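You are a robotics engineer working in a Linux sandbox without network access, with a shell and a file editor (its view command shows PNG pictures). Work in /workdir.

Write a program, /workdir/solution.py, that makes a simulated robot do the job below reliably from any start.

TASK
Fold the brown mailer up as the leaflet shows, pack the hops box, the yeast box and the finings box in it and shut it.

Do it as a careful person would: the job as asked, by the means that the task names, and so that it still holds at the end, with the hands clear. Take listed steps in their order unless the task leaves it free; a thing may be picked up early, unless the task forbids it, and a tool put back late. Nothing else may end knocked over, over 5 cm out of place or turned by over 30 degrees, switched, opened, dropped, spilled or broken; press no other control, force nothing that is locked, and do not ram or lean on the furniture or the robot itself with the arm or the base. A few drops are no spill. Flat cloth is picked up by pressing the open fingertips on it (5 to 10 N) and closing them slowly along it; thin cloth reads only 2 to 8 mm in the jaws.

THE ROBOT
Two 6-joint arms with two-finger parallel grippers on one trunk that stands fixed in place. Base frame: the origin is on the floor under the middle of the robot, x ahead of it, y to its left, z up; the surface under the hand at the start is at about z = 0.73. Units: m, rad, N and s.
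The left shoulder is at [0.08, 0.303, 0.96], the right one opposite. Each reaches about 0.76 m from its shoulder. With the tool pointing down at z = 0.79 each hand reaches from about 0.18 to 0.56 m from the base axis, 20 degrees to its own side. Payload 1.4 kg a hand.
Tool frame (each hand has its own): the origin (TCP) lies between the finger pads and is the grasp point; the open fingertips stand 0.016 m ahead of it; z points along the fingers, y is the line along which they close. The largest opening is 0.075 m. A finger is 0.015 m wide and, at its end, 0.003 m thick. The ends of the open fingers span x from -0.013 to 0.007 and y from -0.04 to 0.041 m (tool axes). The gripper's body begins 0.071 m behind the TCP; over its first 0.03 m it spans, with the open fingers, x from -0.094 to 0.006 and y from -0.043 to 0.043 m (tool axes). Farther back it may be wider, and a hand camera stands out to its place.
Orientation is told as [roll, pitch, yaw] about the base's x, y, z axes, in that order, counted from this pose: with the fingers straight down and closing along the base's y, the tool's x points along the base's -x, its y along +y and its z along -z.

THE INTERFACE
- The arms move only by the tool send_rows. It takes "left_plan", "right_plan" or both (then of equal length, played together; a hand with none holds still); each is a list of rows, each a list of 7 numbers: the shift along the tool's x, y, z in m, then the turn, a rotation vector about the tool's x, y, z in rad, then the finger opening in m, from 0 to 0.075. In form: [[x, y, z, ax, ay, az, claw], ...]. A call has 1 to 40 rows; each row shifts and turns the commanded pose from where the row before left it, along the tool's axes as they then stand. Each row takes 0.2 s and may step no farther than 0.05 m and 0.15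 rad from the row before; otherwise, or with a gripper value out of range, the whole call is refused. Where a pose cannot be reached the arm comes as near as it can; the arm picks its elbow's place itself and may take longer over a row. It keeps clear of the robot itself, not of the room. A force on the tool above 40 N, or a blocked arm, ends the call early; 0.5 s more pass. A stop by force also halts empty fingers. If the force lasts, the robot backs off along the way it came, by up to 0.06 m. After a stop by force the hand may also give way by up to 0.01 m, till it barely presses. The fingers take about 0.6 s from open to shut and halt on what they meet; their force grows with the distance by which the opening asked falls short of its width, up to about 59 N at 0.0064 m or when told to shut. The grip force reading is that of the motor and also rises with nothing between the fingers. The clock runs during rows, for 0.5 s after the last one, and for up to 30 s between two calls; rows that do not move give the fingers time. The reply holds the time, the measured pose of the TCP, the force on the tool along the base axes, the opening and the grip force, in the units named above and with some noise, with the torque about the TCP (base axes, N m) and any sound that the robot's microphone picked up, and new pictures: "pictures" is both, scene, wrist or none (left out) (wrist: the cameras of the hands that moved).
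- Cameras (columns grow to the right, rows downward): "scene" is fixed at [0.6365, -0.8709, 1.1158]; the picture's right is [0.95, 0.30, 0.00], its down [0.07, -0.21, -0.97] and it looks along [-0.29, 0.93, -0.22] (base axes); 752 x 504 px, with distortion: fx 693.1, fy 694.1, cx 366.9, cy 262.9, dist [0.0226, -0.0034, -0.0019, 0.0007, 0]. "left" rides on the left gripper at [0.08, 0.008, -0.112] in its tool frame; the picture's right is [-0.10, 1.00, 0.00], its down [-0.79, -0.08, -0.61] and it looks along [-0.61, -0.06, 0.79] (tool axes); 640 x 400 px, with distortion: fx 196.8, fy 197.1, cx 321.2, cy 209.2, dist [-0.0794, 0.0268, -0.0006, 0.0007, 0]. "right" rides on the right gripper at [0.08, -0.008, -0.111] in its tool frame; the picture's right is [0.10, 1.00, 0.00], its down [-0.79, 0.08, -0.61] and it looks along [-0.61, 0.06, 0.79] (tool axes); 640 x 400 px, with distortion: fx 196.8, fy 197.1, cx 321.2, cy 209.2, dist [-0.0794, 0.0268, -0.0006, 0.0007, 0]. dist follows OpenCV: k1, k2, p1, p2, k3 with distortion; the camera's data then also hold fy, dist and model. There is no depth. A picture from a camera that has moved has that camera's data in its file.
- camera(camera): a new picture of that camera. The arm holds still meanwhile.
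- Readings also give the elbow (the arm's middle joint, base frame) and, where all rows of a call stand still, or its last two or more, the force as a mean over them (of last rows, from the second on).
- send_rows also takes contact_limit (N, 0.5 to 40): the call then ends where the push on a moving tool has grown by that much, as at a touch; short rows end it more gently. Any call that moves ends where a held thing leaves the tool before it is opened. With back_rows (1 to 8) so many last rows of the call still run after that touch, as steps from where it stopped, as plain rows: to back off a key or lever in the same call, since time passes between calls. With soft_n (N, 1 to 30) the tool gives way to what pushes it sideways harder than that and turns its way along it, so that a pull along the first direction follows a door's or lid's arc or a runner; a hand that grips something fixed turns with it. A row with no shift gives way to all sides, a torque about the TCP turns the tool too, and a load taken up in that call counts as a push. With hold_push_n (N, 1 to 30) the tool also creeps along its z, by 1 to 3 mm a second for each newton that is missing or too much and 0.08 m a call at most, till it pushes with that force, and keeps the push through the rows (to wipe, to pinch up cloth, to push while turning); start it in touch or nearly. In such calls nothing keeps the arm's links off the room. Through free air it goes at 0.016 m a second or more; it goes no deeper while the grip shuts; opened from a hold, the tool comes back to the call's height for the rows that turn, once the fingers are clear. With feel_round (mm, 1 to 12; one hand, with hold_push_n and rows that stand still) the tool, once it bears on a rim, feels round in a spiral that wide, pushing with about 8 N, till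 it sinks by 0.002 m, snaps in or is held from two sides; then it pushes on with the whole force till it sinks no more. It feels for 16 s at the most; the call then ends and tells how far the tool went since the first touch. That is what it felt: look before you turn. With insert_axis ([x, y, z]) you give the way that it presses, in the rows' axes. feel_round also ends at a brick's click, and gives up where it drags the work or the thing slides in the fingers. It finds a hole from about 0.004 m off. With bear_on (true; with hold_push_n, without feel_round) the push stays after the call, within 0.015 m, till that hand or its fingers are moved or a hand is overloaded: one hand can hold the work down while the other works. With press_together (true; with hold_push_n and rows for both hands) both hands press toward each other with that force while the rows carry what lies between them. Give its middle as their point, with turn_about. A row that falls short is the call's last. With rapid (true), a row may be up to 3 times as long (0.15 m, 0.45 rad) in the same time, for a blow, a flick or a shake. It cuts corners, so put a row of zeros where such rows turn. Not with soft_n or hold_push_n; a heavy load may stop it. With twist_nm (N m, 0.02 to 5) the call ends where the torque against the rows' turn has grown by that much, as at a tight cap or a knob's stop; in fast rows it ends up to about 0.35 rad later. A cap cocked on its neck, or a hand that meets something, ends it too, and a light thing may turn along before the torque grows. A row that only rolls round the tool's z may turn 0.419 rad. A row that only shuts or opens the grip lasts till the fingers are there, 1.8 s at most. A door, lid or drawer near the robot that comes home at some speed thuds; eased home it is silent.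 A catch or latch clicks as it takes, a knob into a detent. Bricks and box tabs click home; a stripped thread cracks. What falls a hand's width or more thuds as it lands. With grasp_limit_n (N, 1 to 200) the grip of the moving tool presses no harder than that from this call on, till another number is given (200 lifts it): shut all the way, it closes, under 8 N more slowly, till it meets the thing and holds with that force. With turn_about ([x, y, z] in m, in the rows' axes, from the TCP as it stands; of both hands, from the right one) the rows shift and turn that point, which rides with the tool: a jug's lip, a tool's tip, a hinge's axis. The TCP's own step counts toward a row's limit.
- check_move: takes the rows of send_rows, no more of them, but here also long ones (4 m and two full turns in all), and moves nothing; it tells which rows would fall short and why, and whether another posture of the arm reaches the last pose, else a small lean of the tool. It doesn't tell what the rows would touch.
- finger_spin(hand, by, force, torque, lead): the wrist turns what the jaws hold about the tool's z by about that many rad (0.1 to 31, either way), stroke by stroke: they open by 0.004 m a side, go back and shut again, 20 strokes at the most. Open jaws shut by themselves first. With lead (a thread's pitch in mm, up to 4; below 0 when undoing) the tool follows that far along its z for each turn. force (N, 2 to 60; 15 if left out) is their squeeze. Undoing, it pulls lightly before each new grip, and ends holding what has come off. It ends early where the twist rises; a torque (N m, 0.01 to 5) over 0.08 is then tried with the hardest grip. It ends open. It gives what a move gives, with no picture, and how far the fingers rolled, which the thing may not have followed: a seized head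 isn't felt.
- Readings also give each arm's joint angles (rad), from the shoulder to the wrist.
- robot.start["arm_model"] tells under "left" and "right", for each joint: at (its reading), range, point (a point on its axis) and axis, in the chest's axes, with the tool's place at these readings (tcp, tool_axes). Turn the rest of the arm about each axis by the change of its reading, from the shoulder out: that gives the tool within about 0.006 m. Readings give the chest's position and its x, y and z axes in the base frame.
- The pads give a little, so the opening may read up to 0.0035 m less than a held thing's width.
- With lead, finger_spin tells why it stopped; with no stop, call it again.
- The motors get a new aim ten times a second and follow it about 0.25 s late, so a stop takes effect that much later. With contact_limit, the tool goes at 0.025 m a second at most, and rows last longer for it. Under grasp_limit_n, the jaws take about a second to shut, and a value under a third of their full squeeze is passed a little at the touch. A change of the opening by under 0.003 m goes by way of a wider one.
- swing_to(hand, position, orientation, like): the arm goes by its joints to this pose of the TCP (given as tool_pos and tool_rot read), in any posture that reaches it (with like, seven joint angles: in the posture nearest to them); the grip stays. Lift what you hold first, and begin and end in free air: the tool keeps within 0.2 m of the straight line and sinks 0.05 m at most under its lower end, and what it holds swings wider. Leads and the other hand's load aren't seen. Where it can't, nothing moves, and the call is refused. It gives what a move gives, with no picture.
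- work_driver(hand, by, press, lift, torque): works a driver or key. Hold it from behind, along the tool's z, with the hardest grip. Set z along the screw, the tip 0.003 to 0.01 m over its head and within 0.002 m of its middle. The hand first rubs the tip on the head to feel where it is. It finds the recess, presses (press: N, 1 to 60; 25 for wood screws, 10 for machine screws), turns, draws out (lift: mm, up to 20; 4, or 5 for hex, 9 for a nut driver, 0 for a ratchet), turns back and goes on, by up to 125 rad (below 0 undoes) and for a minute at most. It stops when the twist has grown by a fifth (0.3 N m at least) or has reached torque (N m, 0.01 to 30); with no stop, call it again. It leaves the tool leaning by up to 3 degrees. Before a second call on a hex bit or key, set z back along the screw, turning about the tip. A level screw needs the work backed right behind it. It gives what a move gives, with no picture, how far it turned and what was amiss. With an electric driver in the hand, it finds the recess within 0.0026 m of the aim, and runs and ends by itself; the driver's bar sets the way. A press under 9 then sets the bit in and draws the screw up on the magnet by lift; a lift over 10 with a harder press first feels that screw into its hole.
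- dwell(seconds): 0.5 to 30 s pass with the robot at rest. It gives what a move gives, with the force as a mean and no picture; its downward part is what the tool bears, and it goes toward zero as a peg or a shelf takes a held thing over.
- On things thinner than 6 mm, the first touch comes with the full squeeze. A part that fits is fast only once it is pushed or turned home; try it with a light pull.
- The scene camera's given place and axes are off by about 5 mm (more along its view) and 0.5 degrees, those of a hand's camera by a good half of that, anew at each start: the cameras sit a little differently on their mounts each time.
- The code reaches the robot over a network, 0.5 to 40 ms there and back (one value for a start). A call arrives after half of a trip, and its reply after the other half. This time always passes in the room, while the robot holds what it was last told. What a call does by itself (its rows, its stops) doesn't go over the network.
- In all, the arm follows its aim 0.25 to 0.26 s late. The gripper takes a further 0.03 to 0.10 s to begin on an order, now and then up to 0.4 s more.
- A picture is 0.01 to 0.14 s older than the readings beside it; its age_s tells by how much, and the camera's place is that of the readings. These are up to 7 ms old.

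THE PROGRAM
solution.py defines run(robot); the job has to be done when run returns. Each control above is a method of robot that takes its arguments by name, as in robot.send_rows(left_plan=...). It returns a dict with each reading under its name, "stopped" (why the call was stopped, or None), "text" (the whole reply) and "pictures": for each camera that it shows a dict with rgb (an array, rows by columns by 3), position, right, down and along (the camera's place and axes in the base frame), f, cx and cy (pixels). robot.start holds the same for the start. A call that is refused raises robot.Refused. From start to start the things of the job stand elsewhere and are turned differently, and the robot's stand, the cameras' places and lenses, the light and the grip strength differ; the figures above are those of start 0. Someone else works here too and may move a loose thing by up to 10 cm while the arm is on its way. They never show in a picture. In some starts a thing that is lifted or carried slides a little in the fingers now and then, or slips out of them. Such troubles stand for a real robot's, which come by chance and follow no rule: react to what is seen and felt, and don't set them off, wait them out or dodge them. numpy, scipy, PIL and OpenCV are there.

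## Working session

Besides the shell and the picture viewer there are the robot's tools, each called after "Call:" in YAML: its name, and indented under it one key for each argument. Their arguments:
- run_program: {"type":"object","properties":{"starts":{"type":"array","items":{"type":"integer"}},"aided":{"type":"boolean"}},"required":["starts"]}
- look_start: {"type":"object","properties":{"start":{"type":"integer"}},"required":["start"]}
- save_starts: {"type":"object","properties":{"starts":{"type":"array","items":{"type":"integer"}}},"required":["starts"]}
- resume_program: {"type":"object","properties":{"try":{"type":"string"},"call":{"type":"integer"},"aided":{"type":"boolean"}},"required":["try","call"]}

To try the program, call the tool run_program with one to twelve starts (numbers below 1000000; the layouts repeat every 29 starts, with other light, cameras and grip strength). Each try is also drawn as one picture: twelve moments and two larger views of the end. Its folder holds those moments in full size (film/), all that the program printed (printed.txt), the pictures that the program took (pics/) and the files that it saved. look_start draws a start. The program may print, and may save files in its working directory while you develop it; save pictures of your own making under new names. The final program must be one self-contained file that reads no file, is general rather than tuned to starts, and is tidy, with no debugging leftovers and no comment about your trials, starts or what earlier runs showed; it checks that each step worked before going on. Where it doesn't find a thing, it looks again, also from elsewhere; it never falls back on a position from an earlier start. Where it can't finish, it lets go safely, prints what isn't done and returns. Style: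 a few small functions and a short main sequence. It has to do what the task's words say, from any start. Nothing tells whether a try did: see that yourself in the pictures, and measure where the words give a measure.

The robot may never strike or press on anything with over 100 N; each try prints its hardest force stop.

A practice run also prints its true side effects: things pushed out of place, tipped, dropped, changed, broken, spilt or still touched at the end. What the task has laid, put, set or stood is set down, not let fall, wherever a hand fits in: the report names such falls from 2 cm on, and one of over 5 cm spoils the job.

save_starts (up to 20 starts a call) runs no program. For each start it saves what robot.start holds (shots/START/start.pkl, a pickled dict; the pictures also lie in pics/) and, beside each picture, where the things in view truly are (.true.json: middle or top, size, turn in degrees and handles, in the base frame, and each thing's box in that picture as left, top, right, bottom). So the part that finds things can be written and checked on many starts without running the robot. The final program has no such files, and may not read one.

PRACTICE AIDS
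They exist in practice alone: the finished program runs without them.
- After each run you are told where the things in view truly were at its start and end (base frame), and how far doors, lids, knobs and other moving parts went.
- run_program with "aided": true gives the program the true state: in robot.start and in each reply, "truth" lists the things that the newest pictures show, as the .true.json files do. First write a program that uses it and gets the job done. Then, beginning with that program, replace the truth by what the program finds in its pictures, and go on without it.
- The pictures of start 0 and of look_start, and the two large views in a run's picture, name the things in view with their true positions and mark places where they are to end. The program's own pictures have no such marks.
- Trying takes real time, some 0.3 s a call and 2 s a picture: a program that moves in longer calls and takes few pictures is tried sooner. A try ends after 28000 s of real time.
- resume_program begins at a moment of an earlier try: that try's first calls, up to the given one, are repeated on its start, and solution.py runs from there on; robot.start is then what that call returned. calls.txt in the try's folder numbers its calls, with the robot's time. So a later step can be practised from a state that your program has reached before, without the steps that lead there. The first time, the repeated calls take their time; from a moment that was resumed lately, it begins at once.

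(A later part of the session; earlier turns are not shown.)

```bash
cd /workdir; cat src/b_card.py; cat src/c_things.py src/d_survey.py
```

```text
# ---------------------------------------------------------------- the mailer

def both_halves(half):
    return half + [(u, -v) for u, v in half[::-1]]


def cut_panels():
    """Each panel of the blank: its parent, a point of its crease, the way it extends, its outline."""
    panels = {
        "base": (None, (0, 0), (1, 0), both_halves([(61.4, 98.3), (-61.4, 98.3)])),
        "front": ("base", (-61.4, 0), (-1, 0), both_halves([(-61.4, 95), (-130.3, 95)])),
        "back": ("base", (61.4, 0), (1, 0), both_halves([(61.4, 95), (130.4, 95)])),
        "lid": ("back", (130.4, 0), (1, 0), both_halves([(130.4, 87), (250.1, 87)])),
        "tuck": ("lid", (250.1, 0), (1, 0), both_halves([(250.1, 83), (292, 82), (302, 79), (309, 72), (312, 62)]))}
    ear = [(64.5, 95), (64.5, 150), (68, 153.5), (113, 153.5), (126.5, 131), (129.5, 95)]
    inner = [(58, 174.3), (55.5, 242), (44, 242), (43, 245.5), (22, 245.5), (21, 242)]
    wing = [(134, 87), (137, 106), (146, 120), (162, 135), (182, 148), (222, 148), (243, 87)]
    for side in SIDES:
        for name, parent, crease, outline in (
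                ("front ear", "front", 95, [(-u, v) for u, v in ear]),
                ("back ear", "back", 95, ear),
                ("outer", "base", 98.3, [(62, 98.3), (62, 167.3), (-62, 167.3), (-62, 98.3)]),
                ("top", ("outer", side), 167.3, [(58, 167.3), (58, 174.3), (-58, 174.3), (-58, 167.3)]),
                ("inner", ("top", side), 174.3, inner + [(-u, v) for u, v in inner[::-1]]),
                ("wing", "lid", 87, wing)):
            panels[name, side] = parent, (0, crease * side), (0, side), [(u, v * side) for u, v in outline]
    return panels


def rim_of(outline, spacing=5):
    """Points along an outline and the outward direction at each."""
    corners = np.array(outline, float)
    sense = np.sign(cv2.contourArea(corners.astype(np.float32), oriented=True))
    points, normals = [], []
    for a, b in zip(corners, np.roll(corners, -1, 0)):
        length = np.linalg.norm(b - a)
        count = int(length / spacing) if length > 7.5 else 0
        for k in range(count):
            points.append((*(a + (b - a) * (k + 0.5) / count), 1.5))
            normals.append(np.array([b[1] - a[1], a[0] - b[0], 0]) * sense / length)
    return np.array(points), np.array(normals)


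PANELS = cut_panels()
RIMS = {name: rim_of(panel[3]) for name, panel in PANELS.items()}
HULLS = {name: rim_of(cv2.convexHull(np.float32(panel[3]))[:, 0], 7.5) for name, panel in PANELS.items()}
HULLS = {name: np.unique(np.c_[n, (p * n).sum(1)].round(4), axis=0) for name, (p, n) in HULLS.items()}


class Mailer:
    """Where the mailer lies (x, y, yaw) and how far each crease is folded."""

    def __init__(self, place, folds=None):
        self.place = np.array(place, float)
        self.folds = dict(folds or dict.fromkeys(PANELS, 0.0))

    def frames(self):
        """For each panel, the frame that takes it from the flat blank to where it is."""
        frames = {None: on_table(*self.place)}
        for name, (parent, crease, way, _) in PANELS.items():
            axes = turned(np.radians(self.folds[name]) * np.array([way[1], -way[0], 0]))
            pivot = np.array([*crease, 1.5])
            frames[name] = frames[parent] @ frame(pivot - axes @ pivot, axes)
        del frames[None]
        return frames

    def rims(self):
        """Points on the panels' rims, with the outward direction and the face's normal at each."""
        parts = [(carry(matrix, RIMS[name][0]), RIMS[name][1] @ matrix[:3, :3].T,
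                  np.tile(matrix[:3, 2], (len(RIMS[name][0]), 1))) for name, matrix in self.frames().items()]
        return [np.concatenate(column) for column in zip(*parts)]

    def hit(self, eye, points):
        """How far beyond each point the ray from the eye first meets card."""
        nearest = np.full(len(points), np.inf)
        for name, matrix in self.frames().items():
            start, rays = carry(np.linalg.inv(matrix), eye), (points - eye) @ matrix[:3, :3]
            reach = (1.5 - start[2]) / (rays[:, 2] + 1e-9)
            spots = start + rays * reach[:, None]
            met = (reach > 0) & (spots @ HULLS[name][:, :3].T < HULLS[name][:, 3] + 0.5).all(1)
            nearest[met] = np.minimum(nearest, reach)[met]
        return (nearest - 1) * np.linalg.norm(points - eye, axis=1)

    def stop(self, side, u, v, z, yaw=0, lean=0, pitch=0, opening=0, finger=0, push=(0, 0, 0)):
        """A stop for a hand, given for the left side in the mailer's axes and mirrored for the right.

        With finger +1 or -1 the place is that of the pad on the hand's +y or -y side."""
        middle = np.array([u, v, z]) - hand_axes(yaw, lean, pitch)[:, 1] * finger * opening / 2
        place = carry(on_table(*self.place), middle * (1, side, 1))
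        force = on_table(*self.place)[:3, :3] @ np.multiply(push, (1, side, 1))
        return np.r_[place, self.place[2] + yaw * side, lean * side, pitch, opening, force]

    def stop_on(self, side, folds, point, angles, opening=0, finger=0, push=(0, 0, 0)):
        """A stop that is given on the flat blank and goes along with the last of these folded panels."""
        folds = {name if name in PANELS else (name, LEFT): angle for name, angle in folds.items()}
        panel = Mailer((0, 0, 0), dict.fromkeys(PANELS, 0) | folds).frames()[list(folds)[-1]]
        axes = panel[:3, :3] @ hand_axes(*angles) @ FINGERS_DOWN
        return self.stop(side, *carry(panel, point), *Rotation.from_matrix(axes).as_euler("ZXY", degrees=True),
                         opening, finger, push)


# ---------------------------------------------------------------- seeing the card

class Edges:
    """The edges in a picture that may have card behind them, sorted by the way they face."""

    def __init__(self, picture):
        shade = picture.logs[..., 1:].mean(2)
        slope = np.stack([cv2.Sobel(shade, -1, 1, 0), cv2.Sobel(shade, -1, 0, 1)]) / 8
        size = np.hypot(*slope)
        least = 1000 * max(0.016, 2.2 * np.percentile(size, 35))
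        y, x = np.nonzero(cv2.Canny(*np.int16(slope * 1000), least, 1.8 * least, L2gradient=True))
        pixels, facing = np.c_[x, y], (slope[:, y, x] / size[y, x]).T
        before, after = sample(size, pixels - facing), sample(size, pixels + facing)
        spots = pixels + facing * np.clip((after - before) / (4 * size[y, x] - 2 * (before + after) + 1e-9), -0.7, 0.7)[:, None]
        dark, light = (sample(picture.logs, spots + step * facing) @ [[1, 1], [0, -1], [-1, 0]] for step in (-2.5, 2.5))
        warm = dark[:, 0] > 0.22
        likely = np.r_[warm, warm & (light[:, 0] > 0.22) & (np.abs(dark[:, 1] - light[:, 1] - 0.08) > 0.045)]
        pixels, self.spots, facing = np.r_[pixels, pixels][likely], np.r_[spots, spots][likely], np.r_[facing, -facing][likely]
        self.nearest = np.zeros((16, *size.shape), np.min_scalar_type(len(pixels)))
        for k, nearest in enumerate(self.nearest):
            members = np.flatnonzero(facing @ (cos(22.5 * k), sin(22.5 * k)) > cos(24))
            index = np.full(size.shape, -1)
            index[0, 0], index[pixels[members, 1], pixels[members, 0]] = 0, members
            labels = cv2.distanceTransformWithLabels(np.uint8(index < 0), cv2.DIST_L2, 5, labelType=cv2.DIST_LABEL_PIXEL)[1]
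            nearest[:] = index[index >= 0][labels - 1]

    def near(self, pixels, facing):
        """For each pixel, the nearest edge that faces the same way."""
        way = np.round(np.arctan2(facing[..., 1], facing[..., 0]) * 8 / np.pi).astype(int)
        x, y = np.moveaxis(np.clip(pixels + 0.5, 0, np.array(self.nearest.shape[:0:-1]) - 1).astype(int), -1, 0)
        return self.spots[self.nearest[way, y, x]]


class Outline:
    """The rims of the card that should show in a picture, each paired with the nearest edge in it."""

    def __init__(self, picture, camera, mailer):
        points, outward, faces = mailer.rims()
        eye = camera[:3, 3]
        along = np.cross(outward, faces)
        beyond = np.cross(along, points - eye)
        beyond *= (np.sign((beyond * outward).sum(1)) / np.linalg.norm(beyond, axis=1))[:, None]
        along *= np.sign((np.cross(beyond, along) * (points - eye)).sum(1))[:, None]
        offsets = faces * 1.5 * np.sign((faces * beyond).sum(1))[:, None]
        points = points + offsets
        index = np.flatnonzero(picture.shows(picture.project(camera, points)))
        for margin in (1.5, 5):
            index = index[mailer.hit(eye, (points + beyond * margin)[index]) > 12]
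        self.picture, self.index, self.offsets = picture, index, offsets[index]
        self.ends = np.array([points[index], (points + along)[index]])
        self.facing, self.found, self.gaps = self.pair(camera, self.ends)
        rays = points[index] - eye
        face_on = np.abs((faces[index] * rays).sum(1)) / np.linalg.norm(rays, axis=1)
        length = np.linalg.norm(np.subtract(*picture.project(camera, self.ends)), axis=1)
        self.weights = np.minimum(2 * length, 1) * np.minimum(5 * face_on, 1)

    def pair(self, camera, ends):
        """For short pieces of rim: the way they face in the picture, the nearest edges and how far off those are."""
        pixels, onward = self.picture.project(camera, ends)
        facing = (onward - pixels)[..., ::-1] * (1, -1)
        facing /= np.linalg.norm(facing, axis=-1, keepdims=True) + 1e-9
        found = self.picture.edges.near(pixels, facing)
        return facing, found, np.linalg.norm(found - pixels, axis=-1)

    def misses(self, camera, points, within):
        """How far (pixels) the rim points are from their edges, leaving out those that found none near by."""
        pixels = self.picture.project(camera, points[self.index] + self.offsets)
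        return ((pixels - self.found) * self.facing).sum(1)[self.gaps < within]


def robust_fit(misses, values, usual, spread, noise, outlier=1, rounds=4):
    """Values that make the misses small, heeding outliers little, and their covariance."""
    for _ in range(rounds):
        now = misses(values)
        slopes = np.array([(misses(values + step) - now) / step.sum() for step in np.diag(spread * 1e-3)]).T
        weights = 1 / (noise ** 2 + (now / outlier) ** 2)
        covariance = np.linalg.inv(slopes.T @ (slopes * weights[:, None]) + np.diag(spread ** -2.0))
        values = values - covariance @ (slopes.T @ (weights * now) + (values - usual) / spread ** 2)
    return values, covariance


def search(pictures, mailer, reach, swing, step=10):
    """Move the mailer to the place, within so many mm and degrees, where its outline best fits the pictures."""
    outlines = [Outline(picture, picture.camera(), mailer) for picture in pictures]
    steps = np.arange(-reach, reach + 1, step)
    shifts = np.stack(np.meshgrid(steps, steps, 0), -1).reshape(-1, 3)
    places, scores = [], []
    for turn in np.arange(-swing, swing + 0.1, step * 0.4):
        motion = on_table(*(mailer.place + (0, 0, turn))) @ np.linalg.inv(on_table(*mailer.place))
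        gaps = [outline.pair(outline.picture.camera(), carry(motion, outline.ends[:, None, ::2]) + shifts[:, None])[2]
                for outline in outlines]
        places.extend(mailer.place + shifts + (0, 0, turn))
        scores.extend((1 / (1 + (np.hstack(gaps) / (0.45 * step)) ** 2)).sum(1))
    mailer.place = places[np.argmax(scores)]


def support(pictures, mailer, blur=1.5):
    """How much of the outline finds an edge in the pictures, and how much of it should show."""
    outlines = [Outline(picture, picture.camera(), mailer) for picture in pictures]
    return np.sum([(outline.weights @ np.exp(-(outline.gaps / blur) ** 2 / 2), outline.weights.sum()) for outline in outlines], 0)


def merit(pictures, mailer, blur=1.5):
    return support(pictures, mailer, blur) @ (1, -0.35)


def refine(pictures, mailer, names):
    """Adjust the mailer's place and these folds till its outline lies on the edges near by."""
    def posed(values):
        return Mailer(values[:3], mailer.folds | dict(zip(names, values[3:])))

    def misses(values):
        points = posed(values).rims()[0]
        return np.concatenate([outline.misses(camera, points, within) for outline, camera in zip(outlines, cameras)])

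    values = usual = np.r_[mailer.place, [mailer.folds[name] for name in names]]
    cameras = [picture.camera() for picture in pictures]
    for within in (6, 4, 2.5):
        outlines = [Outline(picture, camera, posed(values)) for picture, camera in zip(pictures, cameras)]
        values, _ = robust_fit(misses, values, usual, np.full(len(values), 5.0), within / 3, rounds=2)
    return posed(values)


def track(pictures, mailer, ranges, reach=40):
    """The mailer as the pictures show it, within reach of where it was and with folds within these ranges."""
    mailer = Mailer(mailer.place, mailer.folds)
    search(pictures, mailer, reach, 0.4 * min(reach, 100), 8)
    for blur in (2.5, 1.5):
        mailer = refine(pictures, mailer, ranges)
        for name, (low, high) in ranges.items():
            options = [Mailer(mailer.place, mailer.folds | {name: angle}) for angle in np.arange(low, high, 4)]
            mailer = max(options + [mailer], key=lambda option: merit(pictures, option, blur))
    return refine(pictures, mailer, ranges)


def place_camera(picture, mailer):
    """Where the camera truly is, going by the flat blank: its frame, the covariance, the edges that agree."""
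    camera, points, error = picture.camera(), mailer.rims()[0], np.zeros(6)
    for within in (24, 20, 16, 12, 8, 5, 3, 2):
        outline = Outline(picture, camera @ nudge(error), mailer)
        spread = np.r_[[12] * 3, [0.05] * 3] * (0.45 if within > 6 else 1)
        error, covariance = robust_fit(lambda x: outline.misses(camera @ nudge(x), points, within), error, 0, spread,
                                       max(0.5, within / 6))
    return camera @ nudge(error), covariance, int((outline.gaps < 1.2).sum())


def finger_marks(picture):
    """Points on the fingertips, in the hand's frame, with the pixels at which they show."""
    for finger in (1, -1):
        mark = np.array([7.2, finger * (picture.opening / 2 + 1.1), -3])
        x, y = np.round(picture.project(picture.mount, mark)).astype(int) - 14
        crop = cv2.resize(picture.rgb[y:y + 28, x:x + 28].max(2).astype(np.float32), None, fx=5, fy=5,
                          interpolation=cv2.INTER_CUBIC)
        dark, light = np.percentile(crop[-20:], 8), np.median(crop[:50])
        mask = crop < (dark + light) / 2
        top = np.argmax(mask.sum(1) >= 6)
        if light > 2 * dark and 5 < top < 120 and 6 <= mask[top + 6].sum() < 40:
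            yield mark, np.array([x, y]) + (np.array([np.flatnonzero(mask[top + 6]).mean(), top]) - 2) / 5


def calibrate(rig, mailer, sightings):
    """Fit both arms' errors and the blank's place to pictures of the flat blank.

    A sighting is a picture, the camera's frame in the mailer's axes and that frame's covariance."""
    arms, size = list(rig.arms.values()), len(TRIM_USUAL)
    slack = np.diag(np.r_[[0.4] * 3, [0.0015] * 3] ** 2)
    weights = [np.linalg.cholesky(np.linalg.inv(4 * covariance + slack)).T for _, _, covariance in sightings]
    marks = [(picture, *mark) for picture, _, _ in sightings if picture.opening > 70 for mark in finger_marks(picture)]

    def misses(values):
        trims = {arm: TRIM_USUAL + TRIM_SPREAD * values[k * size:(k + 1) * size] for k, arm in enumerate(arms)}
        blank = on_table(*(mailer.place + values[-3:]))
        views = [weight @ difference(blank @ camera, picture.camera(trims[picture.arm]))
                 for (picture, camera, _), weight in zip(sightings, weights)]
        tips = [(picture.project(picture.mount @ nudge(trims[picture.arm][12:18]), mark) - pixel) / 0.5
                for picture, mark, pixel in marks]
        return np.concatenate(views + tips)

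    values = np.concatenate([(arm.trim - TRIM_USUAL) / TRIM_SPREAD for arm in arms] + [np.zeros(3)])
    for outlier in (30, 6, 3, 2.5):
        values, _ = robust_fit(misses, values, 0, np.r_[np.ones(2 * size), 50, 50, 10], 1, outlier, rounds=1)
    for k, arm in enumerate(arms):
        arm.trim = TRIM_USUAL + TRIM_SPREAD * values[k * size:(k + 1) * size]
    quality = np.median(np.abs(misses(values)))
    mailer.place += values[-3:]
    return quality


# ---------------------------------------------------------------- seeing the table and the boxes

GRID = np.stack(np.meshgrid(np.arange(0, 900, 5.0), np.arange(-600, 650, 5.0), 0, indexing="ij"), -1)[:, :, 0]
CORNERS = np.array([(x, y, z) for z in (0, 1) for x, y in ((-0.5, -0.5), (0.5, -0.5), (0.5, 0.5), (-0.5, 0.5))])
BOX_SIZE = {"hops": (74, 48, 17), "finings": (56, 38, 16), "yeast": (64, 44, 16)}


def grown(cells, mm):
    return cv2.distanceTransform(np.uint8(~cells), cv2.DIST_L2, 5) * 5 <= mm


def cells_under(points):
    """The cells of the grid within the hull of some points."""
    hull = cv2.convexHull(np.int32(np.round((np.asarray(points)[:, 1::-1] - GRID[0, 0, 1::-1]) / 5)))
    return cv2.fillConvexPoly(np.zeros(GRID.shape[:2], np.uint8), hull, 1) > 0


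def cells_under_blank(place):
    return np.any([cells_under(carry(on_table(*place), points)) for points, _ in RIMS.values()], axis=0)


def tints(picture):
    """How much redder than green, and how much greener than blue, each pixel is."""
    return picture.logs[..., :2] - picture.logs[..., 1:]


def map_table(rig, mailer, pictures):
    """The cells where bare table shows. Each arm learns the table's tint in its camera."""
    blank = cells_under_blank(mailer.place)
    around = grown(blank, 35) & ~grown(blank, 10)
    bare, seen, table_tints = 0.0, 0.5, {arm: [] for arm in rig.arms.values()}
    for picture in pictures:
        camera = picture.camera()
        pixels = picture.project(camera, GRID)
        tint, shade = sample(cv2.blur(tints(picture), (3, 3)), pixels), sample(picture.logs[..., 1], pixels)
        shown = picture.shows(pixels) & (np.linalg.norm(GRID - camera[:3, 3], axis=2) < 3 * camera[2, 3])
        warm = tint.sum(2) > 0.18
        table = around & shown & warm
        if table.sum() > 100:
            table_tints[picture.arm].append(np.median(tint[table], axis=0))
            light = shade > np.median(shade[table]) - 0.65
            bare += shown & light & (np.abs(tint - table_tints[picture.arm][-1]) < (0.045, 0.09)).all(2)
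            seen += shown & (light | warm)
    for arm, found in table_tints.items():
        arm.table_tint = np.median(found, axis=0)
    return cv2.medianBlur(np.uint8(bare / seen > 0.45), 5) > 0


def fit_box(picture, name, patch, floor):
    """The place at which a box covers a patch of pixels best, and by about how many mm that is in doubt."""
    camera = picture.camera()
    ways = np.array([cos(np.arange(0, 360, 15)), sin(np.arange(0, 360, 15))])

    def misses(values):
        corners = carry(on_table(*values[:3]), CORNERS * BOX_SIZE[name]) + (0, 0, floor)
        return (picture.project(camera, corners) @ ways).max(0) + values[3] - (patch @ ways).max(0)

    ray = camera[:3, :3] @ np.r_[cv2.undistortPoints(patch.mean(0), picture.lens, picture.distortion).ravel(), 1]
    distance = (camera[2, 3] - floor - 10) / max(-ray[2], 1e-3)
    scale = distance * np.linalg.norm(ray) / picture.lens[0, 0]
    guesses = [np.r_[(camera[:3, 3] + ray * distance)[:2], yaw, 0] for yaw in (0, 45, 90, 135)]
    fits = [robust_fit(misses, guess, guess, np.array([30, 30, 30, 0.15]), 0.5, 4, rounds=5)[0] for guess in guesses]
    best = min(fits, key=lambda values: np.linalg.norm(misses(values)))
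    return best[:3], scale * np.hypot(np.sqrt(np.mean(misses(best) ** 2)), 0.5)


def spot_box(pictures, name, floor=0):
    """The place (x, y, yaw) of a box, from the picture that shows it best; None if none shows it whole."""
    fits = [(None, 2.8)]
    for picture in pictures:
        red, yellow = np.moveaxis(tints(picture) - picture.arm.table_tint, 2, 0)
        green = (red < -0.2) & (yellow > -0.12)
        colours = {"hops": green, "finings": red - np.maximum(yellow, 0) > 0.24, "yeast": yellow - 1.2 * np.abs(red) > 0.14}
        count, labels, stats, _ = cv2.connectedComponentsWithStats(cv2.morphologyEx(np.uint8(colours[name]), cv2.MORPH_CLOSE, np.ones((3, 3))))
        for label in np.flatnonzero((stats[:, 4] > 90) & (stats[:, 4] < 20000)):
            patch = np.argwhere(labels == label)[:, ::-1]
            beside = cv2.dilate(np.uint8(labels == label), np.ones((13, 13))) > (labels == label)
            if picture.shows(patch, 1).all() and green[beside].mean() < 0.3:
                fits.append(fit_box(picture, name, patch, floor))
    D.fits = fits  #D
    return min(fits, key=lambda fit: fit[1])[0]


# Views of the flat blank: a sideways shift of both hands, then x, y, z, yaw, lean and pitch of the left one.
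SURVEY = ((0, -10, 190, 220, -35, 0, -15), (0, -30, 170, 170, 0, -10, 0), (-80, 20, 140, 90, -80, 0, -25),
          (-90, 60, 140, 130, -40, -20, -20), (-70, -30, 140, 80, 20, -30, 0), (0, 30, 150, 70, -90, 10, 0),
          (80, 80, 150, 90, 0, -25, -15), (90, -20, 140, 130, -70, -15, -10), (70, 40, 140, 80, -20, 0, 8),
          (0, -20, 150, 70, 10, -5, -25), (0, 50, 170, 150, -60, 15, 5), (0, 160, 170, 180, -70, 0, -20),
          (0, 150, 270, 190, 0, 0, -25), (0, 0, 330, 190, 0, 0, -5))


def sight_blank(picture, mailer):
    """The sighting of the flat blank in a picture; it is sought all over the table if it is not where expected."""
    guess = Mailer(mailer.place)
    for _ in range(2):
        camera, covariance, agreeing = place_camera(picture, guess)
        if agreeing > 110:
            mailer.place = guess.place
            return picture, np.linalg.inv(on_table(*guess.place)) @ camera, covariance
        search([picture], guess, 210, 54, 15)
    return None


def survey(rig):
    """Look at the flat blank from many postures, to learn where it lies and where the hands truly are."""
    mailer, pictures, sightings = Mailer((340, 0, 0)), [], []
    for shift, u, v, z, *angles in SURVEY:
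        anchor = Mailer((np.clip(mailer.place[0], 330, 360), np.clip(mailer.place[1], -50, 50), 0))
        stops = {side: anchor.stop(side, u, v + shift * side, z, *angles, opening=75) for side in SIDES}
        rig.move({side: [stop] * 2 for side, stop in stops.items()}, pictures="wrist")
        pictures += rig.pictures()
        sightings += filter(None, (sight_blank(picture, mailer) for picture in pictures[-2:]))
        if 0 < len(sightings) < 6:
            calibrate(rig, mailer, sightings)
    quality = calibrate(rig, mailer, sightings)
    note("survey", len(sightings), round(quality, 2))  #D
    return mailer, pictures
```

```bash
cd /workdir; cat src/f_pack.py src/g_shut.py src/h_main.py src/z_dev.py; cat dev/x21.py dev/x22.py
```

```text
# ---------------------------------------------------------------- the boxes

# Where along v each box goes in the mailer, in the order of packing.
BOX_SLOT = {"hops": 51, "finings": -56, "yeast": -5}
# Places from which the hands look for a box: x, y, z, yaw, lean and pitch of the left one.
LOOKOUTS = ((480, 260, 190, 0, 0, -25), (350, 330, 200, 0, 0, -5), (540, 240, 200, -45, 0, -25), (300, 460, 200, 50, 0, -5))
CARRY_HEIGHT = 50
BESIDE_LID = 215


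def side_for(rig, place):
    return LEFT if place[1] > rig.lane else RIGHT


def heading(arm, place):
    return np.degrees(np.arctan2(place[1] - arm.foot[1, 3], place[0] - arm.foot[0, 3]))


def grasp_for(arm, name, place, goal=None):
    """The easiest stop at which a hand can take a box across its width, and then set it down at a goal."""
    def room(stop):
        ends = [stop] if goal is None else [stop, np.r_[goal[:2], 0, goal[2], 0, stop[5:]]]
        return min(0.12, *(arm.room(at_height(end, z)) for end in ends for z in (5, CARRY_HEIGHT)))

    ahead = heading(arm, place)
    yaw = ahead + (place[2] - ahead + 90) % 180 - 90
    options = sorted(product(range(-24, 25, 8), (0, 5, -5, 9, -9), range(10, -51, -5)),
                     key=lambda option: abs(option[0]) + 3 * abs(option[1]) + abs(option[2] + 25))
    return max((np.r_[place[:2], 5 + abs(lean) / 3, yaw + skew, lean, pitch, min(BOX_SIZE[name][1] + 24 + abs(skew), 75), 0, 0, 0]
                for skew, lean, pitch in options), key=room)


def beside(rig, side, x, y, pitch=-25, opening=0):
    """A stop at carrying height near a place, with the hand turned straight ahead and clear of the standing lid."""
    y = rig.lane + side * max(side * (y - rig.lane), BESIDE_LID)
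    return np.array([np.clip(x, 380, 540), y, CARRY_HEIGHT, 0, 0, pitch, opening, 0, 0, 0], float)


def find_box(rig, name):
    """Look for a box on the table, from one place after another."""
    for lookout in LOOKOUTS:
        stops = {side: Mailer((0, rig.lane, 0)).stop(side, *lookout, 75) for side in SIDES}
        travel(rig, stops, pictures="wrist")
        place = spot_box(rig.pictures(), name)
        if place is not None:
            travel(rig, {side: rest_stop(rig, side) for side in SIDES})
            return place
    raise Trouble(f"the {name} box is not to be seen")


def pick(rig, name, place, goal=None):
    """Take a box that was last seen at a place, after a close look at it; the side of the hand that holds it."""
    for _ in range(6):
        side = side_for(rig, place)
        arm, width = rig.arms[side], BOX_SIZE[name][1]
        grasp = grasp_for(arm, name, place, goal)
        near = beside(rig, side, *grasp[[0, 1, 5, 6]])
        rig.move({side: [rest_stop(rig, side), at_height(near, 70), at_height(grasp, CARRY_HEIGHT)]}, pictures="wrist")
        seen = spot_box(rig.pictures(), name)
        report_box(name, seen, grasp)  #D
        if seen is not None and np.linalg.norm(seen[:2] - place[:2]) < 20 and abs(sin(seen[2] - place[2])) < 0.3:
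            grasp[[0, 1, 3]] += *(seen - place)[:2], (seen[2] - place[2] + 90) % 180 - 90
            with suppress(Interrupted):
                rig.move({side: [at_height(grasp, 25), grasp] + [opened(grasp, 0)] * 7}, speed=40, grasp_limit_n=25)
                rig.move({side: [opened(at_height(grasp, 40), 0), opened(near, 0)]}, speed=120)
                check_grip(rig, side, width - 6, width + 4)
                return side
        rig.move({side: [arm.standing(75)] * 3 + [at_height(arm.standing(75), CARRY_HEIGHT), near, rest_stop(rig, side)]},
                 grasp_limit_n=200)
        place = find_box(rig, name) if seen is None else seen
    raise Trouble(f"the {name} box cannot be picked up")


def set_down(rig, side, name, stop, up):
    """Lower the box in a hand to a stop, let it go and rise to another stop."""
    width = BOX_SIZE[name][1]
    check_grip(rig, side, width - 6, width + 4)
    rig.move({side: [stop]}, speed=30)  #D set
    rig.move({side: [opened(stop, width + 5)] * 3 + [opened(up, width + 5)]}, speed=80, grasp_limit_n=200)


def choose_lane(rig, mailer, free):
    """Choose the lane so that the blank has room on the table; how far ahead it is to lie while it is flat."""
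    def cost(place):
        x, y = place
        flat = cells_under_blank((x + 12, y, 0)) & (GRID[..., 0] > x - 30)
        return np.sum((flat | cells_in(WORK_X - 60, WORK_X + 70, y - 275, y + 275)) & ~free) + abs(y) - x / 2

    x, rig.lane = min(product(range(265, 326, 10), range(-80, 81, 10)), key=cost)
    return x


def cells_in(near, far, right, left):
    return cells_under(list(product((near, far), (right, left))))


def cells_under_box(name, place):
    return cells_under(carry(on_table(*place), CORNERS * BOX_SIZE[name]))


def clear_the_way(rig, mailer, boxes, free, x):
    """Set aside each box that the card or the hands would sweep, or that the standing lid would bar the way to."""
    y = rig.lane
    busy = np.any([cells_under_blank(place) for place in np.linspace(mailer.place, (x, y, 0), 9)]
                  + [cells_in(x - 135, TIPPING_X + 75, y - 255, y + 255), cells_in(x + 165, x + 285, y, y + 245),
                     cells_in(WORK_X - 35, WORK_X + 55, y - 300, y + 300)], axis=0)
    for name in sorted(boxes, key=lambda name: -abs(boxes[name][1] - y)):
        for _ in range(3):
            arm = rig.arms[side_for(rig, boxes[name])]
            grasp = grasp_for(arm, name, boxes[name])
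            camera = carry(hand_frame(grasp), CAMERA_END)
            barred = abs(grasp[1] - y) < 175 or abs(grasp[5] + 30) > 10 or camera[0] < WORK_X + 150 and abs(camera[1] - y) < 190
            if not barred and not (cells_under_box(name, boxes[name]) & busy).any():
                break
            others = np.any([cells_under_box(other, place) for other, place in boxes.items() if other != name], axis=0)
            try:
                boxes[name] = park(rig, name, boxes[name], free & ~busy & ~grown(others, 25))
                break
            except Interrupted:
                let_go(rig)
                boxes[name] = find_box(rig, name)


def park(rig, name, place, free):
    """Move a box to the nearest free spot within easy reach; its place there."""
    arm = rig.arms[side_for(rig, place)]
    room = cv2.distanceTransform(np.uint8(free), cv2.DIST_L2, 5) * 5
    reach = np.linalg.norm((GRID - arm.foot[:3, 3])[..., :2], axis=2)
    lack = (np.maximum(50 - room, 0) + np.maximum(BESIDE_LID - arm.side * (GRID[..., 1] - rig.lane), 0)
            + np.maximum(np.abs(reach - 470) - 130, 0) + np.maximum(330 - GRID[..., 0], 0))
    cost = lack ** 2 + np.linalg.norm(GRID[..., :2] - place[:2], axis=2)
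    spot = GRID[np.unravel_index(cost.argmin(), cost.shape)]
    goal = np.r_[spot[:2], heading(arm, spot)]
    note("park", name, place, goal, lack.ravel()[cost.argmin()])  #D
    side = pick(rig, name, place, goal)
    stop = np.r_[goal[:2], 5, goal[2], 0, rig.arms[side].stop[5:]]
    rig.move({side: [at_height(stop, CARRY_HEIGHT), at_height(stop, 20)]}, speed=120)
    set_down(rig, side, name, stop, at_height(stop, CARRY_HEIGHT))
    rig.move({side: [rest_stop(rig, side)]})
    return goal


def put_in(rig, mailer, side, name):
    """Set the box that a hand holds down in the mailer."""
    def inside(z, opening=0):
        rise = max(z - 20, 0)
        return mailer.stop(side, -6 - 0.6 * (pitch + 25) - 0.1 * rise, (v - sin(lean) * rise) * side, z, 0, lean * side, pitch, opening)

    width, v, pitch = BOX_SIZE[name][1], BOX_SLOT[name], rig.arms[side].stop[5]
    lean = v / 5
    rig.move({side: [mailer.stop(side, -10, BESIDE_LID, CARRY_HEIGHT, 0, 0, pitch), mailer.stop(side, -35, 190, 100, 0, 0, pitch),
                     mailer.stop(side, -35, v * side * 0.7, 100, 0, lean * side, pitch), inside(90), inside(30)]}, speed=150)
    set_down(rig, side, name, inside(8 + abs(sin(lean)) * width / 2), inside(30))
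    rig.move({side: [inside(95, width)]})


def pack(rig, mailer, name, place):
    """Put a box in the mailer and see from above that it lies there."""
    for _ in range(3):
        side = pick(rig, name, place)
        attempt(rig, mailer, {}, put_in, side, name)
        above = mailer.stop(side, -12, -15, 140, -90, 0, 0, 75)
        rig.move({side: [at_height(above, 170), above], -side: [rest_stop(rig, -side)] * 2}, pictures="wrist")
        seen = spot_box(rig.pictures(), name, 3)
        report_box(name, seen, mailer.place)  #D
        if seen is not None and np.linalg.norm(seen[:2] - mailer.place[:2]) < 80:
            return
        rig.move({side: [rest_stop(rig, side)]})
        place = find_box(rig, name)
    raise Trouble(f"the {name} box does not stay in the hand")


# ---------------------------------------------------------------- shutting

def tuck_wings(rig, mailer):
    """Take both wings in the jaws, turn them in and lower the lid till the side walls hold them."""
    def on_wings(*steps):
        return {side: [mailer.stop_on(side, dict(back=90, lid=lid, wing=wing or mailer.folds["wing", side] + 10),
                                      (210 + 0.77 * off, 127 + 0.64 * off, 1.5), (0, -90, 54), opening, push=(0, 0, -force))
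                       for lid, wing, off, opening, force in steps] for side in SIDES}

    lid = mailer.folds["lid"] + mailer.folds["back"] - 90
    travel(rig, {side: stops[0] for side, stops in on_wings((lid, None, 60, 60, 0)).items()})
    rig.move(on_wings(*[(lid, None, 0, opening, 0) for opening in (60, 30, 0, 0, 0, 0)]), speed=100)  #D wings pinched
    for side in SIDES:
        check_grip(rig, side)
    mailer.place = np.array([SHUTTING_X, rig.lane, 0.0])
    rig.move(on_wings((-10, None, 0, 0, 3), (-10, 50, 0, 0, 3), (-3, 75, 0, 0, 3), (3, 94, 0, 0, 3)), speed=80)  #D turned
    rig.move(on_wings(*[(lid, 94, 0, 0, 3) for lid in (12, 20, 30, 40)]), speed=50)  #D lowered
    rig.wait(6)
    rig.move(on_wings(*[(35, 88, 0, opening, 0) for opening in (0, 20, 20, 20)], (30, 88, 45, 20, 0), (25, 50, 55, 20, 0)))


def around_wing(mailer, side, lid=33, off=0, lean=-90, opening=62, force=0):
    """A stop for jaws with the lid on one pad, or so far off it, and the edge of its wing on the other."""
    return mailer.stop_on(side, dict(back=90, lid=lid), (202, 72, -off), (0, lean, 20), opening, 1, (0, 0, -force))


def hold_by_wing(rig, mailer, side):
    """Take the half shut lid and its wing between the jaws."""
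    travel(rig, {side: around_wing(mailer, side, mailer.folds["lid"], 20, -108, 75)})
    rig.move({side: [around_wing(mailer, side, lean=lean, opening=75) for lean in (-106, -100, -90)]
              + [opened(around_wing(mailer, side), 50)] * 4 + [opened(around_wing(mailer, side, force=7), 50)]},
             speed=60, grasp_limit_n=20)  #D wing held


def shut_lid(rig, mailer, side):
    """With one finger on the tuck flap and one on the lid, lead the flap in behind the front wall."""
    def astride_crease(lid, tuck, along, lean, gap, on_flap=0, on_lid=0):
        opening = np.clip((along * sin(tuck) + 1.5 * (1 - cos(tuck)) + gap) / cos(lid - lean), 30, 75)
        u = 61.4 - 119.7 * sin(lid) - along * sin(lid + tuck) + 1.5 * cos(lid + tuck)
        z = 70.5 + 119.7 * cos(lid) + along * cos(lid + tuck) + 1.5 * sin(lid + tuck)
        push = (-on_flap * cos(lid + tuck) - on_lid * cos(lid), 0, -on_flap * sin(lid + tuck) - on_lid * sin(lid))
        return mailer.stop(side, u, 32, z, -90, lean, -30, opening, -1, push)

    def on_top(lid, lean, opening, force=2):
        return mailer.stop(side, 61.4 - 88 * sin(lid) + 1.5 * cos(lid), 32, 72 + 88 * cos(lid), -90, lean, -30, opening, 1, (0, 0, -force))

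    hold_by_wing(rig, mailer, -side)
    travel(rig, {side: astride_crease(33, -25, 52, -8, 20)}, 240)
    for steps in (((33, -3, 51, -15, 20, 0), (33, 14, 51, -15, 20, 4), (33, 27, 50, -15, 20, 4.5), (33, 40, 50, -12, 20, 4.5)),
                  ((33, 55, 49, -3, 20, 4.5), (33, 70, 48, 8, 20, 4.5)),
                  ((33, 90, 46, 12, 12, 5), (33, 110, 44, 10, 6, 5)),
                  ((33, 121, 43, 8, 4, 5), (33, 132, 42, 8, 0, 5))):
        rig.move({side: [astride_crease(*step) for step in steps]}, speed=60)  #D tuck
    rig.wait(6)
    rig.move({side: [astride_crease(33, 130, 42, 8, 0, 0, 1)]})
    rig.move({-side: [around_wing(mailer, -side, lean=lean, opening=75) for lean in (-90, -90, -100, -106)]
              + [around_wing(mailer, -side, 33, 20, -108, 75), rest_stop(rig, -side)]})  #D alone
    for steps in (((44, 129, 41, 17, 0, 0, 3), (55, 128, 40, 26, 0, 0, 3)), ((66, 122, 37, 30, 0, 0, 3), (71, 108, 30, 24, 0, 0, 3))):
        rig.move({side: [astride_crease(*step) for step in steps]}, speed=60)  #D lid
    rig.move({side: [on_top(72, 12, 55), on_top(76, 3, 65), on_top(84, 0, 70), on_top(92, 0, 70, 3)]}, speed=40)  #D pressed
    rig.wait(8)
    rig.move({side: [on_top(84, 0, 70, 0), at_height(on_top(84, 0, 70), 140)]}, speed=60)  #D free


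def shut(rig, mailer):
    """Turn the wings in, then the tuck flap, and press the lid down."""
    wings = {("wing", side): (72, 104) for side in SIDES}
    achieve(rig, mailer, "the wings do not go in", {"lid": (16, 48)} | wings, tuck_wings)
    achieve(rig, mailer, "the lid does not stay shut", {"lid": (83, 97), "tuck": (80, 104)}, shut_lid, LEFT)


# ---------------------------------------------------------------- the job

def prepare(rig):
    """Find everything and make room; the mailer, lying flat in its lane, and the places of the boxes."""
    for side in sorted(SIDES, key=lambda side: -side * rig.arms[side].stop[1]):
        rig.swing(side, np.array([340, 260 * side, 200, 0, 0, -10, 75, 0, 0, 0.0]))
    mailer, pictures = survey(rig)
    bare = map_table(rig, mailer, pictures)
    boxes = {name: spot_box(pictures, name) for name in BOX_SLOT}
    boxes = {name: find_box(rig, name) if place is None else place for name, place in boxes.items()}
    covered = np.any([cells_under_blank(mailer.place)] + [cells_under_box(*box) for box in boxes.items()], axis=0)
    free = bare | grown(covered, 15)
    x = choose_lane(rig, mailer, free)
    note("lane", x, rig.lane)  #D
    clear_the_way(rig, mailer, boxes, free, x)
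    look(rig, mailer)
    slide(rig, mailer, x)
    return mailer, boxes


def run(robot):
    rig, undone = Rig(robot), ["folding the mailer", *(f"packing the {name} box" for name in BOX_SLOT), "shutting it"]
    try:
        mailer, boxes = prepare(rig)
        fold_up(rig, mailer)
        del undone[0]
        for name, place in boxes.items():
            pack(rig, mailer, name, place)
            del undone[0]
        shut(rig, mailer)
        print("The mailer is folded, packed and shut.")
    except (Trouble, robot.Refused) as trouble:
        let_go(rig)
        print(f"Stopped because {trouble}. Not done: {', '.join(undone)}.")

# ---- dev
LOCAL=False
import os,pickle,time,traceback,sys,linecache,itertools
np.set_printoptions(precision=1,suppress=True,linewidth=220)
START=int(os.getcwd().split('start')[-1].split('/')[0]) if 'start' in os.getcwd() else -1
RUN=os.path.basename(os.getcwd())
TN={'front wall':'front','back wall':'back','lid':'lid','tuck flap':'tuck'}
for _s in SIDES:
    for _a,_b in (('front ear','front ear'),('back ear','back ear'),('outer wall','outer'),('wall top','top'),('inner wall','inner'),('lid wing','wing')): TN[SIDE_NAME[_s]+' '+_a]=(_b,_s)
def short(k): return k[:2].upper() if isinstance(k,str) else SIDE_NAME[k[1]][0]+''.join(w[0] for w in k[0].split())
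class D:
    log=[];folds=dict.fromkeys(PANELS,0.0);place=np.zeros(3);tilt=0;z=0;n=0;things={};seen=set();G=np.eye(4);m=None;rig=None;probe='scene';boxes={}
def gauged(t,off=0):
    F=D.G@on_table(t['centre'][0]*1000,t['centre'][1]*1000,t['yaw']+off);return np.r_[F[:2,3],np.degrees(np.arctan2(F[1,0],F[0,0]))]
def note(*a):
    a=[x.round().astype(int) if isinstance(x,np.ndarray) else x for x in a]
    print(D.n,*a,**({} if LOCAL else dict(file=open('notes.txt','a'))))
_take=Rig.take
def take(self,reply):
    _take(self,reply);D.n+=1;D.rig=self;D.seen=set()
    if 'truth' in reply and (reply['pictures'] or LOCAL):
        for t in reply['truth']:
            n=t['name'].replace('brown mailer ','');D.things[n]=t;D.seen.add(TN.get(n,n))
            if n in TN: D.folds[TN[n]]=t['now']
            if n=='brown mailer': D.place=gauged(t,90);D.tilt=t['tilt'];D.z=t['centre'][2]*1000-731
    extra=[l for l in reply['text'].split('\n') if l and not l.startswith(('t:','left_','right_','chest','left joints','right joints','stops so far'))]
    if extra: note('  #',' / '.join(extra).replace('approached as far as the arm can: ','')[:200])
    D.log.append(dict(n=D.n,t=reply['t'],folds=dict(D.folds),place=D.place,tilt=D.tilt,z=D.z,seen=D.seen,pictures=self.pictures(),tips={s:a.tip for s,a in self.arms.items()},stops={s:a.stop for s,a in self.arms.items()},opening={s:a.opening for s,a in self.arms.items()},force={s:reply[a.name+'_ft_force'] for s,a in self.arms.items()},things=dict(D.things)))
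Rig.take=take
_move=Rig.move
def move(self,ways,**kw):
    f=sys._getframe(1);line=linecache.getline(f.f_code.co_filename,next(itertools.islice(f.f_code.co_positions(),f.f_lasti//2,None))[1]);tag=line.partition('#D ')[2].strip()
    if tag and D.probe and 'pictures' not in kw: kw['pictures']=D.probe
    _move(self,ways,**kw)
    if tag: show(self,D.m,tag,*[s for s in SIDES if s in ways or self.arms[s].stop[7:].any()])
Rig.move=move
def show(rig,m,tag,*sides):
    M=np.linalg.inv(on_table(*m.place));out=[]
    for s in sides:
        a=rig.arms[s];out.append('%s e%s w%.0f F%.0f'%(a.name[0],(M[:3,:3]@(a.tip[:3,3]-a.stop[:3])).round(0).astype(int),a.opening,np.linalg.norm(rig.reply[a.name+'_ft_force'])))
    if 'brown mailer' in D.seen: out+=['m',np.r_[carry(M,[*D.place[:2],0])[:2],D.place[2]-m.place[2]]]+(['tilt',D.tilt] if D.tilt else [])
    note(' ',tag,*out,' '.join('%s=%.0f'%(short(k),v) for k,v in D.folds.items() if k in D.seen and abs(v)>2.5 and not (k[0] in ('front ear','back ear','outer','top','inner') and abs(v-90)<7)))
def report(m,share,ranges):
    D.m=m;D.log[-1]['m']=(m.place,dict(m.folds))
    note('look t%d %.2f'%(D.rig.reply['t'],share),m.place,*(['err',m.place-D.place] if 'brown mailer' in D.seen else []),' '.join('%s %.0f%s'%(short(k),m.folds[k],'(%+.0f)'%(m.folds[k]-D.folds[k]) if k in D.seen and abs(m.folds[k]-D.folds[k])>2.5 else '') for k in ranges))
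    if not LOCAL: pickle.dump(({s:a.__dict__ for s,a in D.rig.arms.items()},D.rig.lane,D.G,D.folds,m.__dict__,D.things),open('state_%d.pkl'%D.n,'wb'))
def report_box(name,seen,ref):
    t=D.things.get(name+' box');e=None
    if seen is not None and name+' box' in D.seen: e=seen-gauged(t);e[2]=(e[2]+90)%180-90
    note(name,seen,'err',e,ref[:7])
def restore(robot,run,n):
    import glob
    rig=Rig(robot);m=D.m=Mailer((0,0,0));A,rig.lane,D.G,D.folds,m.__dict__,D.things=pickle.load(open(glob.glob('/workdir/runs/%03d_start%d/state_%d.pkl'%(run,START,n))[0],'rb'))
    for s in SIDES: rig.arms[s].__dict__.update(A[s])
    D.n=n-1;rig.take(robot.start);return rig,m
_survey=survey
def survey(rig):
    m,P=_survey(rig);D.m=m
    if 'brown mailer' in D.things: D.G=np.eye(4);D.G=on_table(*m.place)@np.linalg.inv(on_table(*gauged(D.things['brown mailer'],90)));D.place=m.place.copy()
    pickle.dump(({s:a.trim for s,a in rig.arms.items()},m.place,[freeze(p) for p in P]),open('/workdir/cache/cal2_%d.pkl'%START,'wb'))
    for e in D.log: e['pictures']=[]
    return m,P
def freeze(p): return dict(rgb=p.rgb,lens=p.lens,distortion=p.distortion,mount=p.camera(),name=p.arm.name if p.arm else 'scene')
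job=run
def run(robot):
    try: trial(robot)
    except Exception: traceback.print_exc(limit=-2)
    pickle.dump([{**e,'pictures':[freeze(p) for p in e['pictures']]} for e in D.log],open('log.pkl','wb'))
def trial(robot):
    if not LOCAL: return job(robot)
    rig,m=begin(robot);slide(rig,m,OPT.get('x1',325));fold_up(rig,m)
    if OPT.get('boxes'):
        for n in BOX_SLOT: pack(rig,m,n,spot_box(0,n))
    shut(rig,m)
def trial(robot):
    if LOCAL:
        fo=dict(front=OPT.get('fr',78),back=78,lid=OPT.get('li',-9))|{(k,h):OPT.get('ear',91) for h in SIDES for k in('front ear','back ear')}
        globals()['push_front_wall']=lambda *a:0
        robot.preset(fo,dict(front=138,back=135,lid=30));robot.start=robot.reply();rig,m=begin(robot);look(rig,m)
    else: rig,m=restore(robot,51,{14:115,17:140,21:123}[START])
    for side in SIDES[:1 if LOCAL else 2]:
        wall = {(name, side): (70, 110) for name in ("outer", "top", "inner")}
        if not attempt(rig,m,wall,fold_side,side): break
```

```bash
cd /workdir; cat runs/055*/notes.txt; ls src_048; grep -n "def lock" -A22 src_048/*.py | head -60
```

```text
118   lid held r e[-7 -2 -3] w2 F12 m [-18  -1  -1] FR=83 BA=81 LI=6
120 look t415 0.78 [347 -31   0] BA 80 LI 7 FR 84
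126 look t431 0.78 [359 -29   0] err [ 0 -1  0] BA 85 LI 4 FR 83 lo 29
129   stood l e[ 3 -2  1] w0 F5 r e[-2 -1 -2] w2 F6 m [0 1 0] FR=86 BA=86 lo=27
130   upright r e[ 1 -1 -2] w2 F8 m [0 1 0] FR=86 BA=87 lo=27
132   raised l e[-4  3 -2] w64 F5 r e[ 1 -1 -2] w2 F7 m [0 1 1] FR=86 BA=87 lt=76 li=12
133   rolled l e[1 0 1] w33 F5 r e[ 1 -1 -2] w2 F6 m [ 0 -1  0] FR=86 BA=87 lt=99 li=57
134   squeezed l e[-2  0 -2] w9 F8 r e[-1 -1 -2] w2 F6 m [-3 -1  0] tilt 1 FR=86 BA=87 LI=3 lt=70 li=110
135   # stopped in row 11 (left hand): the force on the tool passed its limit at 41 N (the readings are from after the stop); the commanded pose is now the measured one
135 interrupted fold_side
140 look t469 0.75 [355 -28   0] BA 87 LI 0 FR 86 lo 90 lt 57 li 128
a_core.py
b_card.py
c_survey.py
d_moves.py
e_fold.py
f_pack.py
g_shut.py
z_dev.py
```

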